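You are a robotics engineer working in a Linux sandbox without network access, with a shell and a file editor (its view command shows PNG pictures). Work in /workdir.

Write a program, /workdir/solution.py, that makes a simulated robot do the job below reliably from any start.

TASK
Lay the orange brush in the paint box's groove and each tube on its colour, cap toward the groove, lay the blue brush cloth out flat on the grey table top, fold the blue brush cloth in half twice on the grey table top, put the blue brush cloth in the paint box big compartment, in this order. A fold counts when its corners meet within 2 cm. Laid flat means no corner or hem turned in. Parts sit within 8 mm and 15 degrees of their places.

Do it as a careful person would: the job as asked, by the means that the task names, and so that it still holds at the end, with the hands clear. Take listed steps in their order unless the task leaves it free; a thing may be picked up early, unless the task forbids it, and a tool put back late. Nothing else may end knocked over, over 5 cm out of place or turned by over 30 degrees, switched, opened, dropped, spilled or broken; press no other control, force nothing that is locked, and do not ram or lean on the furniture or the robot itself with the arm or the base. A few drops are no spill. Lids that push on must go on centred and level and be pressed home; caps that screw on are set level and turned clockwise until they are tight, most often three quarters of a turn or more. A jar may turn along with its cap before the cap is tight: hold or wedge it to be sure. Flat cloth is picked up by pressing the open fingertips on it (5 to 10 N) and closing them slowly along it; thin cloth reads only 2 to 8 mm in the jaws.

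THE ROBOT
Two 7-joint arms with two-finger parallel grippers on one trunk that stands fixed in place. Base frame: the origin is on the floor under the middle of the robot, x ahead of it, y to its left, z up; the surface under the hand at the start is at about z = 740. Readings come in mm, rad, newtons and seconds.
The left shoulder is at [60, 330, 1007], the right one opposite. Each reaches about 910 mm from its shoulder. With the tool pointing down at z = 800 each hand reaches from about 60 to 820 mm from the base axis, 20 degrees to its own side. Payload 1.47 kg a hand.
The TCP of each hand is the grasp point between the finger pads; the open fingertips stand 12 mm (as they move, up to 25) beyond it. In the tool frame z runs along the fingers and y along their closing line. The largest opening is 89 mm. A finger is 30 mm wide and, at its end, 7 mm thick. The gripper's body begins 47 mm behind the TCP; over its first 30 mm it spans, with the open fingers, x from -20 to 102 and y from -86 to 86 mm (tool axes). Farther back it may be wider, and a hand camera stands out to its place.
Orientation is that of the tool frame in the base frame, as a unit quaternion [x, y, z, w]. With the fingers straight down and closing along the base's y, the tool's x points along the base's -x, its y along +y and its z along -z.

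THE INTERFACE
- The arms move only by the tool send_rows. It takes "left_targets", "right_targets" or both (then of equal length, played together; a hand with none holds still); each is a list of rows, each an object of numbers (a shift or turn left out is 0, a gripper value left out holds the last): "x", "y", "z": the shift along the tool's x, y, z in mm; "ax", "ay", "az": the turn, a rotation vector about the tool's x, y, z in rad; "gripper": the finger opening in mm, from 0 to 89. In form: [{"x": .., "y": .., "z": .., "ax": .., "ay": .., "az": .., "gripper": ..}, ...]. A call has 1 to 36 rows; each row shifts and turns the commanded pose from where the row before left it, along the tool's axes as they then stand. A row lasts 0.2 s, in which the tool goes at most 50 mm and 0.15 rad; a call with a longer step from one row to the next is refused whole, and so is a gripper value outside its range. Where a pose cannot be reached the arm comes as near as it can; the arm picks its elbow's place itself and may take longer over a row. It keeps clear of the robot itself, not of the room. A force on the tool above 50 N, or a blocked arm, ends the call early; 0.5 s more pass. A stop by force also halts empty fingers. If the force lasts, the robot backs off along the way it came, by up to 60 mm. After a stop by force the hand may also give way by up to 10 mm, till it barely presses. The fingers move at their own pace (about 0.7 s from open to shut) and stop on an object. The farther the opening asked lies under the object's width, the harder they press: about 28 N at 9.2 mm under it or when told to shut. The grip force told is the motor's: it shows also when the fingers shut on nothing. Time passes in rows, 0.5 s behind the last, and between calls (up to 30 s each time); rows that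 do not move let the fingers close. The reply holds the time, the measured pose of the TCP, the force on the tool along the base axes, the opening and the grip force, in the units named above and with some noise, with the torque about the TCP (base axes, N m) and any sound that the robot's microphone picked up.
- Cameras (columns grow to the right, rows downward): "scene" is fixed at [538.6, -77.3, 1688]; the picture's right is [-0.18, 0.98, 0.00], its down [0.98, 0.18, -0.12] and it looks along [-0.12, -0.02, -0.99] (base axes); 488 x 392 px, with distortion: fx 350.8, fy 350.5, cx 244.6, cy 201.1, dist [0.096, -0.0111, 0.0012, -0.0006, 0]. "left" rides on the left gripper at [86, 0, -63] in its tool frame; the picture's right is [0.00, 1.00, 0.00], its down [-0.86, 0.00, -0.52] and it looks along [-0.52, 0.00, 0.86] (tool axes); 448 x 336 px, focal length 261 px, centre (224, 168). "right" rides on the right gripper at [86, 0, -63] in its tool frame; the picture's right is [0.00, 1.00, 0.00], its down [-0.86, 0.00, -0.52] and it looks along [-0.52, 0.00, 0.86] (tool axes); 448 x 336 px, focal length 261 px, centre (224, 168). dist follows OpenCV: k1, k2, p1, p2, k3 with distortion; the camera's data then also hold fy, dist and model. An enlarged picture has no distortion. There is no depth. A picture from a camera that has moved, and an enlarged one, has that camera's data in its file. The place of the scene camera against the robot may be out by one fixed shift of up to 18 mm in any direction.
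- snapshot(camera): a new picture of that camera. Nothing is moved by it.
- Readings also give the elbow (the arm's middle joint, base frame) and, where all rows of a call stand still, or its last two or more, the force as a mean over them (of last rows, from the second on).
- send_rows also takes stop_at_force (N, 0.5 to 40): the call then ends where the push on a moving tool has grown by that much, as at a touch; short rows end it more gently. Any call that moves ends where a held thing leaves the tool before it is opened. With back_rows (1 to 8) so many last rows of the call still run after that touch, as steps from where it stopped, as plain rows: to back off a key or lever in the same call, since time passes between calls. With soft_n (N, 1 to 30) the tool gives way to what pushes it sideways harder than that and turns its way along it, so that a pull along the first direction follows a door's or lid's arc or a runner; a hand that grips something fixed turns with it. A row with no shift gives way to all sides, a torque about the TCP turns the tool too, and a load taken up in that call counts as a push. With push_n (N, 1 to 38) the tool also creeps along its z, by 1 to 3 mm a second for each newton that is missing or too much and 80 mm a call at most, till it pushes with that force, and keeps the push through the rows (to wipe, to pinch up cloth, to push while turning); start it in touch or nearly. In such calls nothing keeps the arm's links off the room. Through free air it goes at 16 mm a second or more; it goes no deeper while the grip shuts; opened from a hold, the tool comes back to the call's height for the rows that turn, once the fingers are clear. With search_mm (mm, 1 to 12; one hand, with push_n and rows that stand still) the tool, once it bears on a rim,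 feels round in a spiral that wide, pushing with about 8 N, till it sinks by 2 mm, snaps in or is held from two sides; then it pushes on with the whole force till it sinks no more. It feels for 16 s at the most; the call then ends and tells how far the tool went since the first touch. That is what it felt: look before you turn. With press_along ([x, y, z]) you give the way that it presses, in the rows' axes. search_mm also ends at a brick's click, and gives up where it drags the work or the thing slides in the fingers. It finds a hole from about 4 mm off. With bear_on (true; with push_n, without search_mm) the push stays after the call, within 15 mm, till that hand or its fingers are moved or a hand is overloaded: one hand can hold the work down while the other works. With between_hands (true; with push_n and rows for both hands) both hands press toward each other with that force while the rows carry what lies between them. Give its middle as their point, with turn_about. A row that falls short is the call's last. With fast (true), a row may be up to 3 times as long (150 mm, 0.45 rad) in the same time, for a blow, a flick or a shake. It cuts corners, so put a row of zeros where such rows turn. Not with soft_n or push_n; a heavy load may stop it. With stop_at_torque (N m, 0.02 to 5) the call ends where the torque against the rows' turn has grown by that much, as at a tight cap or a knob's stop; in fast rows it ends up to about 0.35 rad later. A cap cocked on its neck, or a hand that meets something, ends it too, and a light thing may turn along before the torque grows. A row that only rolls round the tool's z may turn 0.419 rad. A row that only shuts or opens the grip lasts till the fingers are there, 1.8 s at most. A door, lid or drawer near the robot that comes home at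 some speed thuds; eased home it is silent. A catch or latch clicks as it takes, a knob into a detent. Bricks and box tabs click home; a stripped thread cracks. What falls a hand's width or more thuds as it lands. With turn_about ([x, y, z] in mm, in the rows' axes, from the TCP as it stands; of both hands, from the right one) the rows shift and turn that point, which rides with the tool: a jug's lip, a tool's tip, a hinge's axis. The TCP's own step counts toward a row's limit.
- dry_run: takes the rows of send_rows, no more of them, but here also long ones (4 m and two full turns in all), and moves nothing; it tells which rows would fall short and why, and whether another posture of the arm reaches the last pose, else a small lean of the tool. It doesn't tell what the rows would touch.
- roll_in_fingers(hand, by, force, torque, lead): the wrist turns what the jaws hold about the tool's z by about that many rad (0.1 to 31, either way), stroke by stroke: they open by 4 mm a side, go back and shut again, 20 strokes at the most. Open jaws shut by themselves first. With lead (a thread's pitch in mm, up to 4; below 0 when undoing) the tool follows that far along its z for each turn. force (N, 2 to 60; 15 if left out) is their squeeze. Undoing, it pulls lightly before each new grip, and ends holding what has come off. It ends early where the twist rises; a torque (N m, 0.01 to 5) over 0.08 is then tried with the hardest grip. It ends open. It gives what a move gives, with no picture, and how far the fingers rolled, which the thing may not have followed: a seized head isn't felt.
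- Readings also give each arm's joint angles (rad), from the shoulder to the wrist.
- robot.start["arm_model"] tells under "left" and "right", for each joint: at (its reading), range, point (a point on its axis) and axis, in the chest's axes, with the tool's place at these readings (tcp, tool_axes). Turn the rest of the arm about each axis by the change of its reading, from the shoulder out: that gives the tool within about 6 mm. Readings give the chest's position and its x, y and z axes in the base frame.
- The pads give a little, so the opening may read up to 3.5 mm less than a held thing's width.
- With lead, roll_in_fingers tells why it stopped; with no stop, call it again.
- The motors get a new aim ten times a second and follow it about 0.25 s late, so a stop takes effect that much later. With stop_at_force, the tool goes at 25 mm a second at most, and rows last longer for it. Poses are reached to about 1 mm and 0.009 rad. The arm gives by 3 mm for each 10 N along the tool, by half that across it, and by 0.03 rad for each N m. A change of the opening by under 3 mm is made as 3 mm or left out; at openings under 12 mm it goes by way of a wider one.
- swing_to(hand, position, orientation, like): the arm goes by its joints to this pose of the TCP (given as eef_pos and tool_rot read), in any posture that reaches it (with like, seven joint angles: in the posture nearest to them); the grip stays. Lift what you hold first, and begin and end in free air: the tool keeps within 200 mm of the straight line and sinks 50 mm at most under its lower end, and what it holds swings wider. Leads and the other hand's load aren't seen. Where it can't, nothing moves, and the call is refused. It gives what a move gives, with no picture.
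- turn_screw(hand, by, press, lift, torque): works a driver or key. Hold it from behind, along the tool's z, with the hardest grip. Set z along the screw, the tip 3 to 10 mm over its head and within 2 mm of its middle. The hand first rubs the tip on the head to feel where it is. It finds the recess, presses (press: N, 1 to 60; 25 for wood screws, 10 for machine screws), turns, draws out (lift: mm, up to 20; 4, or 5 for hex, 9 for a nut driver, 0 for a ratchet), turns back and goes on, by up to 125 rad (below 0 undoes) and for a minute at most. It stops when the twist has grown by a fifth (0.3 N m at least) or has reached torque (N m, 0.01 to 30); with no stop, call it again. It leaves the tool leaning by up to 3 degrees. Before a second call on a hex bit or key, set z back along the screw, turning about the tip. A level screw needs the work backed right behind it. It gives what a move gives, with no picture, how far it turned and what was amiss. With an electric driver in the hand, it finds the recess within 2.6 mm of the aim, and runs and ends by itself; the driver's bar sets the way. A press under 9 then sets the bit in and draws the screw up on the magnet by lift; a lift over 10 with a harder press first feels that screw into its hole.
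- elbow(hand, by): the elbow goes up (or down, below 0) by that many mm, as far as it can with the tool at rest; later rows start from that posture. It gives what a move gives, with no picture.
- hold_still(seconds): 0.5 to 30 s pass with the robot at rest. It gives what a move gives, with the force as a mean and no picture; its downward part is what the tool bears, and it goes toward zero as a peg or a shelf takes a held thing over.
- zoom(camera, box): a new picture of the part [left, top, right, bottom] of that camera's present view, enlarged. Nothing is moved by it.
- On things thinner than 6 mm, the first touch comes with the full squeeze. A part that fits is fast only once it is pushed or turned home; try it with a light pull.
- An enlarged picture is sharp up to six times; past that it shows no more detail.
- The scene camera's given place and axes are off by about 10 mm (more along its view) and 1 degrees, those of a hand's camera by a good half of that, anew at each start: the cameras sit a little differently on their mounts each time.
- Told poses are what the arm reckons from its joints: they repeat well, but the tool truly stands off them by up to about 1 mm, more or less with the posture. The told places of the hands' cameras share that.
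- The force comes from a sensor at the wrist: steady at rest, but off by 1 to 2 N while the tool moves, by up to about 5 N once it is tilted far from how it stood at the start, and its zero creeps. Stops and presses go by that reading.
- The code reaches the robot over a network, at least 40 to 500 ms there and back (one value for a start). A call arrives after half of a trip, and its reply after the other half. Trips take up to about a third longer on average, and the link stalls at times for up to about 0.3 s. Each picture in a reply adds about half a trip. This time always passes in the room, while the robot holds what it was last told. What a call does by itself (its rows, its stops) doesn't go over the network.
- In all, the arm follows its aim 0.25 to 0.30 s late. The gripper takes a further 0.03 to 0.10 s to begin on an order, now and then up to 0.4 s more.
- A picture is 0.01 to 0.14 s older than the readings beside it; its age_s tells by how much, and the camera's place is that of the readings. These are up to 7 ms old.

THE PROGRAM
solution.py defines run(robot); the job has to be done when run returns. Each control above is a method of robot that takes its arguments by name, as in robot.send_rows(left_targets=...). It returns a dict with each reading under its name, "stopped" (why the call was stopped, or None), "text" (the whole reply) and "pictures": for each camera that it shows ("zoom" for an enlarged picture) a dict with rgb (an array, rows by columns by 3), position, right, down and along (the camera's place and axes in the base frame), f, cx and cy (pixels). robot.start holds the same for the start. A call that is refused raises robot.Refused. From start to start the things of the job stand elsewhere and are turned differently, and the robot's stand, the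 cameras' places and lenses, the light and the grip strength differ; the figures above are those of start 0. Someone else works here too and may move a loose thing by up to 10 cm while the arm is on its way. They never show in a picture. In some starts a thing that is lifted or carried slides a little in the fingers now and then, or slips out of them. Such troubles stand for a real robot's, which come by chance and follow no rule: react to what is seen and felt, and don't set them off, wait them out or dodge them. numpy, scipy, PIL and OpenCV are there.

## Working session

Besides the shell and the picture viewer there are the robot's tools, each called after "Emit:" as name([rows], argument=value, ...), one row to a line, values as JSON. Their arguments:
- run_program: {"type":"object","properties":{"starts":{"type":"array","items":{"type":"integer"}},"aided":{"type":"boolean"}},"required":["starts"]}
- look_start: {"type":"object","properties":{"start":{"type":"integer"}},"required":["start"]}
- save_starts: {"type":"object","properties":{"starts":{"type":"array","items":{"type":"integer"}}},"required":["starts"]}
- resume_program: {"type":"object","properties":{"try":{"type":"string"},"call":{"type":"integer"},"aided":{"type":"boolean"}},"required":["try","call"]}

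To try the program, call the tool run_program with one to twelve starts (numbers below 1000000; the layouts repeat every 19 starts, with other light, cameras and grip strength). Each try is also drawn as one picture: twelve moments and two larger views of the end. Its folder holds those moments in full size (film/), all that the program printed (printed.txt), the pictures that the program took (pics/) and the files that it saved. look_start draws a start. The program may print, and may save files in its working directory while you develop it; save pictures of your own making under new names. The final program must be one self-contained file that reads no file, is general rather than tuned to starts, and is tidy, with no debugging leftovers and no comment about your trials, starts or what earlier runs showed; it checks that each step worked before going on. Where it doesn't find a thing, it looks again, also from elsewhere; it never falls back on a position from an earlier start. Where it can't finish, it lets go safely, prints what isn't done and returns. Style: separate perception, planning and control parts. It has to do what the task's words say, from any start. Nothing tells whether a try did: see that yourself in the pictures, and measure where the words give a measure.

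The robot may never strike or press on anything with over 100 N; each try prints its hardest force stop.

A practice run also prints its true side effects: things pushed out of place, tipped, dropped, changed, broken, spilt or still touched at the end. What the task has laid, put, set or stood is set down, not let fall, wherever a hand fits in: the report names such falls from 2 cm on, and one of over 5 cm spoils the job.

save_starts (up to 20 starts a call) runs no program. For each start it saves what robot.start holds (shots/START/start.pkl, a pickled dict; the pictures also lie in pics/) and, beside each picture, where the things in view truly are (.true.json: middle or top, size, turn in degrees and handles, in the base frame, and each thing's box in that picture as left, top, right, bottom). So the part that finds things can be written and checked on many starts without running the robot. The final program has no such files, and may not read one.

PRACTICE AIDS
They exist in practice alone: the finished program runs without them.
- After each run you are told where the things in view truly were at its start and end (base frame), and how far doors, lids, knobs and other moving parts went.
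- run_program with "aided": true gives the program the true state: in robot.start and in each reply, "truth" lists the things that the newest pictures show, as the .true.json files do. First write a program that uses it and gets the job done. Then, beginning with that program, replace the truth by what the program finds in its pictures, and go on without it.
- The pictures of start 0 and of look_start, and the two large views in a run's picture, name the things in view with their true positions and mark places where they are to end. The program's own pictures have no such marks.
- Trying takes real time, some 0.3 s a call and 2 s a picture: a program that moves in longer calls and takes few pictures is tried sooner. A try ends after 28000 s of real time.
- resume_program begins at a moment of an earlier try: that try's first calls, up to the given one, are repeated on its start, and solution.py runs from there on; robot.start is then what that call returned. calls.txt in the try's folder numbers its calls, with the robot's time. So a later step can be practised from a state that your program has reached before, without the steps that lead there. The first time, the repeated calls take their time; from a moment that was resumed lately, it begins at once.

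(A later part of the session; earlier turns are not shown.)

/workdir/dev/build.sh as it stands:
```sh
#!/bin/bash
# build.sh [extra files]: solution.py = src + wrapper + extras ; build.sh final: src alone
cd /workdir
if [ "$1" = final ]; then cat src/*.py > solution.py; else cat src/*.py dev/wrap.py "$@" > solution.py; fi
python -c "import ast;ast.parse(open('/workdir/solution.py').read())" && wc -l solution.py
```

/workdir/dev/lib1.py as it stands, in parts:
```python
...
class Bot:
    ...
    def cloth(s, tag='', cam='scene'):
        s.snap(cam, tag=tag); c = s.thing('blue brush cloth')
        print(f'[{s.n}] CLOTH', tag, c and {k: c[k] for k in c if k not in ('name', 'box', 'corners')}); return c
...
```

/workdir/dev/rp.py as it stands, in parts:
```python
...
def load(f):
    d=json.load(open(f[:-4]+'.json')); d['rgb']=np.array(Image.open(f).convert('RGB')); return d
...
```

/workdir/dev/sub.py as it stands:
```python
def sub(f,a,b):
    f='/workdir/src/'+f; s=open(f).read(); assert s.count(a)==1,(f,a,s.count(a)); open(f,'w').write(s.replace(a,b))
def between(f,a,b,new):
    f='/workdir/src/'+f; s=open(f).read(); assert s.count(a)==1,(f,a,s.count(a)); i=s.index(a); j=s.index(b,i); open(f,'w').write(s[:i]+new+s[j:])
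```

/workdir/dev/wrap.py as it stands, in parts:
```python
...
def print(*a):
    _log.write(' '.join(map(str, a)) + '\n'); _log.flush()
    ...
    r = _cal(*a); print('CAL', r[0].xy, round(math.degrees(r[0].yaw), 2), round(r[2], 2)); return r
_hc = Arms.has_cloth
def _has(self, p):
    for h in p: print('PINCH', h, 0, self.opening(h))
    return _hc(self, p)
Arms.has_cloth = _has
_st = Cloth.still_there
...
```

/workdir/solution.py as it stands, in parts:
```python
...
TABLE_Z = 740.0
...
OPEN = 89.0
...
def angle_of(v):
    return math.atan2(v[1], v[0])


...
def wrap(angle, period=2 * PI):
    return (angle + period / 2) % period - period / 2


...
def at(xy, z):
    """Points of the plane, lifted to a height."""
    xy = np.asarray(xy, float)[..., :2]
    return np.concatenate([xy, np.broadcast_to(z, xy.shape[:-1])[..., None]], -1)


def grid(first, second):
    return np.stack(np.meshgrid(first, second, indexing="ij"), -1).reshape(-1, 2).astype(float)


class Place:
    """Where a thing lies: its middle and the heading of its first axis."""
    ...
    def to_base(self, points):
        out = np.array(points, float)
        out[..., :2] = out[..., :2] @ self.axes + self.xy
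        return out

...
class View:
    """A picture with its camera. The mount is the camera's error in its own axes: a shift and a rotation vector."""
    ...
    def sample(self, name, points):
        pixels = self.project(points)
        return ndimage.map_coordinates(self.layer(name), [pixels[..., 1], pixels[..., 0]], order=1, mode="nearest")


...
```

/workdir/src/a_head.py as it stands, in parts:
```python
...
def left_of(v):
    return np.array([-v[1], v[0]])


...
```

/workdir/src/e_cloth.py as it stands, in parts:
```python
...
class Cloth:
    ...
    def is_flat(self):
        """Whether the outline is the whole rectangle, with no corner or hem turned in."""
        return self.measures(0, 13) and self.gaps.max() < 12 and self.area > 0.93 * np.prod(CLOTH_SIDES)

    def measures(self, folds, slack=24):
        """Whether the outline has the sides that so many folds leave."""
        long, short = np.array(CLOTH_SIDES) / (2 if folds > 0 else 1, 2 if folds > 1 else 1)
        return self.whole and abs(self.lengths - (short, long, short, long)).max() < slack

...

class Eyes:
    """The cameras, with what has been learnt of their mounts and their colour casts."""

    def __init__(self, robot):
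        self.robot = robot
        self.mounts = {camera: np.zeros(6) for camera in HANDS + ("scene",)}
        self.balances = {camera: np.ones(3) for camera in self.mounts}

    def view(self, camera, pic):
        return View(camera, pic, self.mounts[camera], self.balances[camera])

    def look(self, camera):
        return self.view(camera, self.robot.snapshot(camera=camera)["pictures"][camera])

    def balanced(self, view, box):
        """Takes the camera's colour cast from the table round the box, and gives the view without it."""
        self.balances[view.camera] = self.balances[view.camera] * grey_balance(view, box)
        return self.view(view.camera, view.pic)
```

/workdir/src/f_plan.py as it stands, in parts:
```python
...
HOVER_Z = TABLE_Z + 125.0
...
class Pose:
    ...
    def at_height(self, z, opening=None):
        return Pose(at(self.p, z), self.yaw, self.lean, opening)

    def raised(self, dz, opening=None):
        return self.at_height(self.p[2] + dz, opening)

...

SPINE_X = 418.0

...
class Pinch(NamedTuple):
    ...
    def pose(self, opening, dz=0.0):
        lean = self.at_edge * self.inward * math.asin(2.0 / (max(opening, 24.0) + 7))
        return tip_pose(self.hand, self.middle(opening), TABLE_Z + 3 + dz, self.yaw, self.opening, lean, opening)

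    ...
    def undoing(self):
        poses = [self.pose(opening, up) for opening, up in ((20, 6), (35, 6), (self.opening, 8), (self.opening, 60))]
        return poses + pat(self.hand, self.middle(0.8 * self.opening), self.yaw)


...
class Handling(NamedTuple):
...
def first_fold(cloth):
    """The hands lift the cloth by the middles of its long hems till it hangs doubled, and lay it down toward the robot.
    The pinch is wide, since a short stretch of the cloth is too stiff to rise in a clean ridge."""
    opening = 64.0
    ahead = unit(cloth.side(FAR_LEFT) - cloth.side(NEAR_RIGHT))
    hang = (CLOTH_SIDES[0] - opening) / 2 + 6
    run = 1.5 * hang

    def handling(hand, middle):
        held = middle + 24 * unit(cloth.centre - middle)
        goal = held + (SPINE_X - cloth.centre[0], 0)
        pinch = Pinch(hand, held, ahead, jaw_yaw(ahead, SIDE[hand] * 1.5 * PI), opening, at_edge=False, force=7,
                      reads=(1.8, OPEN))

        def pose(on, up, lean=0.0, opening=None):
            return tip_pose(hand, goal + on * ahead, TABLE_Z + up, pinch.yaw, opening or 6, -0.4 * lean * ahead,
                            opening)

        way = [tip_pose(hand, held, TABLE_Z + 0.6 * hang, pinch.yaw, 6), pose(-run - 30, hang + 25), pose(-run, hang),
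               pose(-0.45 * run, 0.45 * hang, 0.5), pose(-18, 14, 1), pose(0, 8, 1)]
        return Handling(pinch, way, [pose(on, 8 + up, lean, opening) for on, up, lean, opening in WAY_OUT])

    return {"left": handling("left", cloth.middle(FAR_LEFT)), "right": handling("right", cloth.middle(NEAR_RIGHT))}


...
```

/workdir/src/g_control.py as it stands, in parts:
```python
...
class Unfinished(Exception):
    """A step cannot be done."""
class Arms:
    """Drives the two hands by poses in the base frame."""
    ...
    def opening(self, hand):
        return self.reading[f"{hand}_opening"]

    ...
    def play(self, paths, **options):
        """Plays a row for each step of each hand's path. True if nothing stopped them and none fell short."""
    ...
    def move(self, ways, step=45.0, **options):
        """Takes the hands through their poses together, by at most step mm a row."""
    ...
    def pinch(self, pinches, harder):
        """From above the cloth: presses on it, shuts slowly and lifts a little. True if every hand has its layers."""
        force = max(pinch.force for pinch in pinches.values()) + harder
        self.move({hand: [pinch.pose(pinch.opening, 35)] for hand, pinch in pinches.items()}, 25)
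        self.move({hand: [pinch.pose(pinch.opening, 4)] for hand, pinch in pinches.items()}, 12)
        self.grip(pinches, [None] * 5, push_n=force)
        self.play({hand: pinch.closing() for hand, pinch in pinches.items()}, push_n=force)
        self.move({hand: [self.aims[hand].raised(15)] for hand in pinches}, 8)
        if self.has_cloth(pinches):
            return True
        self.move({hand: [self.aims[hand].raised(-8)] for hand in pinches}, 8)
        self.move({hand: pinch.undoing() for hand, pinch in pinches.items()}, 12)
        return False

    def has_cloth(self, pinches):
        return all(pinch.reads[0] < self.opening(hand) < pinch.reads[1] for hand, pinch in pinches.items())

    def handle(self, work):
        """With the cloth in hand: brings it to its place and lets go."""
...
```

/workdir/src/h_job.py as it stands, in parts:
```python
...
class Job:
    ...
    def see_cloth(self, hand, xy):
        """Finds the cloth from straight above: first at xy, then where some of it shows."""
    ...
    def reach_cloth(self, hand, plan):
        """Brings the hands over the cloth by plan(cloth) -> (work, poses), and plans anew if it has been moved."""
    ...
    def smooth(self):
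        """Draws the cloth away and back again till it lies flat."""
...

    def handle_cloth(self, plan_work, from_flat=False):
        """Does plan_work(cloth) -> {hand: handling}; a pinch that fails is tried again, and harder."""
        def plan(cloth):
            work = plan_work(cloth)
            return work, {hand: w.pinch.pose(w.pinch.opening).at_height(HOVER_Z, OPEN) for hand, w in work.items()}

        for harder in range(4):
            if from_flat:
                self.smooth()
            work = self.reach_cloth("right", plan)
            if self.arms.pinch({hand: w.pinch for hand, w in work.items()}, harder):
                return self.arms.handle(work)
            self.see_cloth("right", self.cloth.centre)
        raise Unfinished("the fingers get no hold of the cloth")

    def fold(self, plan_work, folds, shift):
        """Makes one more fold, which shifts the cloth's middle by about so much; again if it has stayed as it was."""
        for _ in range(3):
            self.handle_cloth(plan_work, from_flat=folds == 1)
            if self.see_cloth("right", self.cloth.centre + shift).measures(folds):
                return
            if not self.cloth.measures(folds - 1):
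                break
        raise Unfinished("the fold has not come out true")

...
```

```bash
cd /workdir && python - <<'EOF'
exec(open('/workdir/dev/sub.py').read())
sub('src/e_cloth.py','''class Eyes:''','''def ridge_is_even(view, held):
    """Whether the hem runs on alike from both sides of the fingers, as a camera beyond it sees their pinch at held."""
    frame, outs = Place(held, angle_of(view.position[:2] - held)), np.arange(-8.0, 45.0)

    def hem(aside):
        return outs[np.argmax(np.cumsum(view.sample("cloth", at(frame.to_base(grid(outs, aside)), TABLE_Z + 8)) - 0.6))]

    return all(abs(hem(aside) - hem(-aside)) < 10 for aside in (25, 35, 45))


class Eyes:''')
sub('src/g_control.py','''        self.move({hand: [self.aims[hand].raised(15)] for hand in pinches}, 8)
        if self.has_cloth(pinches):
            return True
        self.move({hand: [self.aims[hand].raised(-8)] for hand in pinches}, 8)
        self.move({hand: pinch.undoing() for hand, pinch in pinches.items()}, 12)
        return False

    def has_cloth(self, pinches):
        return all(pinch.reads[0] < self.opening(hand) < pinch.reads[1] for hand, pinch in pinches.items())
''','''        self.play({hand: [self.aims[hand].raised(up) for up in (0, 1, 2, 3, 4, 5, 6, 11, 16, 16)] for hand in pinches})
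        return all(pinch.reads[0] < self.opening(hand) < pinch.reads[1] for hand, pinch in pinches.items())

    def undo(self, pinches):
        self.move({hand: [self.aims[hand].raised(-9)] for hand in pinches}, 9)
        self.move({hand: pinch.undoing() for hand, pinch in pinches.items()}, 12)
''')
between('src/h_job.py','    def handle_cloth(','    def fold(','''    def handle_cloth(self, plan_work, from_flat=False):
        """Does plan_work(cloth) -> {hand: handling}. A pinch that fails is undone and tried again, and harder; so is,
        at first, one that raises a lopsided ridge on the flat cloth."""
        def plan(cloth):
            work = plan_work(cloth)
            return work, {hand: w.pinch.pose(w.pinch.opening).at_height(HOVER_Z, OPEN) for hand, w in work.items()}

        for attempt in range(6):
            if from_flat:
                self.smooth()
            work = self.reach_cloth("right", plan)
            pinches = {hand: handling.pinch for hand, handling in work.items()}
            checked = pinches if from_flat and attempt < 4 else {}
            if self.arms.pinch(pinches, min(attempt, 3)) and all(ridge_is_even(self.eyes.look(hand), pinch.held)
                                                                 for hand, pinch in checked.items()):
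                return self.arms.handle(work)
            self.arms.undo(pinches)
            self.see_cloth("right", self.cloth.centre)
        raise Unfinished("the fingers get no hold of the cloth")

''')
sub('src/f_plan.py','SPINE_X = 418.0','SPINE_X = 414.0')
sub('src/f_plan.py','opening = 64.0','opening = 56.0')
sub('src/f_plan.py','held = middle + 24 * unit','held = middle + 17 * unit')
sub('src/e_cloth.py','self.measures(0, 13)','self.measures(0, 10)')
sub('dev/wrap.py','''_hc = Arms.has_cloth
def _has(self, p):
    for h in p: print('PINCH', h, 0, self.opening(h))
    return _hc(self, p)
Arms.has_cloth = _has''','''_hc = Arms.pinch
def _has(self, p, *a):
    r = _hc(self, p, *a)
    for h in p: print('PINCH', h, 0, self.opening(h), r)
    return r
Arms.pinch = _has
_re = ridge_is_even
def ridge_is_even(v, held):
    r = _re(v, held)
    if not r: print('NOTE lopsided', v.camera)
    return r''')
EOF
cat dev/sub.py; dev/build.sh final; cat > dev/hem2.py <<'EOF'
import sys,glob,pickle,re,numpy as np
sys.path.insert(0,'/workdir')
from solution import *
for d in sorted(glob.glob(f'runs/{sys.argv[1]}_*')):
    for f in sorted(glob.glob(d+'/hem_*.pk')):
        t=f.split('hem_')[1][:-3]; D=pickle.load(open(f,'rb')); hand='left' if t[-1]=='l' else 'right'
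        v=View(hand,D['pic'],D['mount'],D['balance'])
        if not ridge_is_even(v,D['held']): print(d[-3:],t,end='; ')
EOF
python dev/hem2.py 065; grep -n "def handle_cloth" -A24 src/h_job.py | tail -8
```

```text
def sub(f,a,b):
    f='/workdir/src/'+f; s=open(f).read(); assert s.count(a)==1,(f,a,s.count(a)); open(f,'w').write(s.replace(a,b))
def between(f,a,b,new):
    f='/workdir/src/'+f; s=open(f).read(); assert s.count(a)==1,(f,a,s.count(a)); i=s.index(a); j=s.index(b,i); open(f,'w').write(s[:i]+new+s[j:])
1645 solution.py
246-        for _ in range(3):
247-            self.handle_cloth(plan_work, from_flat=folds == 1)
248-            if self.see_cloth("right", self.cloth.centre + shift).measures(folds):
249-                return
250-            if not self.cloth.measures(folds - 1):
251-                break
252-        raise Unfinished("the fold has not come out true")
253-Traceback (most recent call last):
  File "<stdin>", line 2, in <module>
  File "<string>", line 2, in sub
FileNotFoundError: [Errno 2] No such file or directory: '/workdir/src/src/e_cloth.py'
Traceback (most recent call last):
  File "/workdir/dev/hem2.py", line 8, in <module>
    if not ridge_is_even(v,D['held']): print(d[-3:],t,end='; ')
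           ^^^^^^^^^^^^^
NameError: name 'ridge_is_even' is not defined
```

```bash
cd /workdir && python - <<'EOF'
exec(open('/workdir/dev/sub.py').read())
sub('e_cloth.py','''class Eyes:''','''def ridge_is_even(view, held):
    """Whether the hem runs on alike from both sides of the fingers, as a camera beyond it sees their pinch at held."""
    frame, outs = Place(held, angle_of(view.position[:2] - held)), np.arange(-8.0, 45.0)

    def hem(aside):
        return outs[np.argmax(np.cumsum(view.sample("cloth", at(frame.to_base(grid(outs, aside)), TABLE_Z + 8)) - 0.6))]

    return all(abs(hem(aside) - hem(-aside)) < 10 for aside in (25, 35, 45))


class Eyes:''')
sub('g_control.py','''        self.move({hand: [self.aims[hand].raised(15)] for hand in pinches}, 8)
        if self.has_cloth(pinches):
            return True
        self.move({hand: [self.aims[hand].raised(-8)] for hand in pinches}, 8)
        self.move({hand: pinch.undoing() for hand, pinch in pinches.items()}, 12)
        return False

    def has_cloth(self, pinches):
        return all(pinch.reads[0] < self.opening(hand) < pinch.reads[1] for hand, pinch in pinches.items())
''','''        self.play({hand: [self.aims[hand].raised(up) for up in (0, 1, 2, 3, 4, 5, 6, 11, 16, 16)] for hand in pinches})
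        return all(pinch.reads[0] < self.opening(hand) < pinch.reads[1] for hand, pinch in pinches.items())

    def undo(self, pinches):
        self.move({hand: [self.aims[hand].raised(-9)] for hand in pinches}, 9)
        self.move({hand: pinch.undoing() for hand, pinch in pinches.items()}, 12)
''')
between('h_job.py','    def handle_cloth(','    def fold(','''    def handle_cloth(self, plan_work, from_flat=False):
        """Does plan_work(cloth) -> {hand: handling}. A pinch that fails is undone and tried again, and harder; so is,
        at first, one that raises a lopsided ridge on the flat cloth."""
        def plan(cloth):
            work = plan_work(cloth)
            return work, {hand: w.pinch.pose(w.pinch.opening).at_height(HOVER_Z, OPEN) for hand, w in work.items()}

        for attempt in range(6):
            if from_flat:
                self.smooth()
            work = self.reach_cloth("right", plan)
            pinches = {hand: handling.pinch for hand, handling in work.items()}
            checked = pinches if from_flat and attempt < 4 else {}
            if self.arms.pinch(pinches, min(attempt, 3)) and all(ridge_is_even(self.eyes.look(hand), pinch.held)
                                                                 for hand, pinch in checked.items()):
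                return self.arms.handle(work)
            self.arms.undo(pinches)
            self.see_cloth("right", self.cloth.centre)
        raise Unfinished("the fingers get no hold of the cloth")

''')
sub('f_plan.py','SPINE_X = 418.0','SPINE_X = 414.0')
sub('f_plan.py','opening = 64.0','opening = 56.0')
sub('f_plan.py','held = middle + 24 * unit','held = middle + 17 * unit')
sub('e_cloth.py','self.measures(0, 13)','self.measures(0, 10)')
sub('../dev/wrap.py','''_hc = Arms.has_cloth
def _has(self, p):
    for h in p: print('PINCH', h, 0, self.opening(h))
    return _hc(self, p)
Arms.has_cloth = _has''','''_hc = Arms.pinch
def _has(self, p, *a):
    r = _hc(self, p, *a)
    for h in p: print('PINCH', h, 0, self.opening(h), r)
    return r
Arms.pinch = _has
_re = ridge_is_even
def ridge_is_even(v, held):
    r = _re(v, held)
    if not r: print('NOTE lopsided', v.camera)
    return r''')
EOF
dev/build.sh final; python dev/hem2.py 065; cat dev/rp.py
```

```text
1657 solution.py
304 a04l; 304 a11l; 304 b05l; 304 b12l; 304 d00l; 304 e01l; 304 e08l; 304 f09l; 304 g03l; 304 g10l; 315 a02l; 315 a09l; 315 b03l; 315 b10l; 315 c04l; 315 c11l; 315 d05l; 315 d12l; 315 e06l; 315 e13l; 315 f00l; 315 f07l; 315 g01l; 315 g08l; 316 a11l; 316 b12l; 316 d00l; 316 e01l; 316 f09l; 343 d00l; 343 f09l; 343 f09r; 344 b02r; 344 b09r; 344 c03r; 344 d04r; 344 e05r; 344 e12r; 344 f13r; 344 g00r; 344 g07r; 348 c03r; 348 c10r; 348 d04r; 348 d11r; 348 f06r; # rp.py run: for tries of the final build, redo the survey offline and write p*.pkl + log.txt
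import sys,glob,json,pickle,os
from PIL import Image
exec(''.join(open(f).read() for f in sorted(glob.glob('src/*.py'))))
class Stub:
    def __init__(s,*a): pass
    def __getattr__(s,n): return lambda *a,**k: True
Arms=Stub
def load(f):
    d=json.load(open(f[:-4]+'.json')); d['rgb']=np.array(Image.open(f).convert('RGB')); return d
for d in sorted(glob.glob(f'runs/{sys.argv[1]}_start*')):
    fs=[f for f in sorted(glob.glob(d+'/pics/*.png')) if not os.path.basename(f).startswith('000')]; it=iter(fs)
    class R:
        def snapshot(s,camera):
            f=next(it); assert camera in f,(f,camera); return {'pictures':{camera:load(f)}}
    job=Job(R()); job.survey()
    open(d+'/log.txt','w').write(f'CAL [{job.box.xy[0]:.1f} {job.box.xy[1]:.1f}] {math.degrees(job.box.yaw):.2f} 0\n')
    for f in it:
        n,cam=os.path.basename(f)[:-4].split('_'); pic=load(f); z=pic['position'][2]-740; down=pic['along'][2]<-0.98
        tag='see_cloth' if down and z>500 else 'see_box' if down else 'close'
        pickle.dump(dict(pic=pic,truth=None,mounts=job.eyes.mounts,balances=job.eyes.balances),open(f'{d}/p{n}_{cam}_{tag}.pkl','wb'))
    print(d,job.box.xy.round(1),job.eyes.balances['left'].round(2))
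```

```bash
cd /workdir && python - <<'EOF'
exec(open('/workdir/dev/sub.py').read())
between('e_cloth.py','def ridge_is_even','class Eyes','''def ridge_is_even(view, held, along):
    """Whether a hem runs on alike from both sides of the fingers that hold it, as a camera beyond it sees that."""
    outward = left_of(along) * np.sign(left_of(along) @ (view.position[:2] - held))
    outs = np.arange(-8.0, 45.0)

    def hem(aside):
        cloth = view.sample("cloth", at(held + aside * along + outs[:, None] * outward, TABLE_Z + 8))
        return outs[np.argmax(np.cumsum(cloth - 0.6))]

    return all(abs(hem(aside) - hem(-aside)) < 10 for aside in (25, 35, 45))


''')
sub('h_job.py','''            if self.arms.pinch(pinches, min(attempt, 3)) and all(ridge_is_even(self.eyes.look(hand), pinch.held)
                                                                 for hand, pinch in checked.items()):
''','''            if self.arms.pinch(pinches, min(attempt, 3)) and all(
                    ridge_is_even(self.eyes.look(hand), pinch.held, pinch.inward) for hand, pinch in checked.items()):
''')
sub('../dev/wrap.py','''def ridge_is_even(v, held):
    r = _re(v, held)''','''def ridge_is_even(v, *a):
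    r = _re(v, *a)''')
sub('../dev/hem2.py',"D['held'])","D['held'],D['ahead'])")
EOF
dev/build.sh final; python dev/hem2.py 065; dev/build.sh
```

```text
1659 solution.py
304 e01r; 316 a11l; 316 b12l; 316 d00l; 316 d00r; 316 e01l; 316 e01r; 316 f09l; 316 f09r; 343 d00l; 343 f09l; 348 c03r; 348 c10r; 348 d04r; 348 d11r; 348 f06r; 1749 solution.py
```

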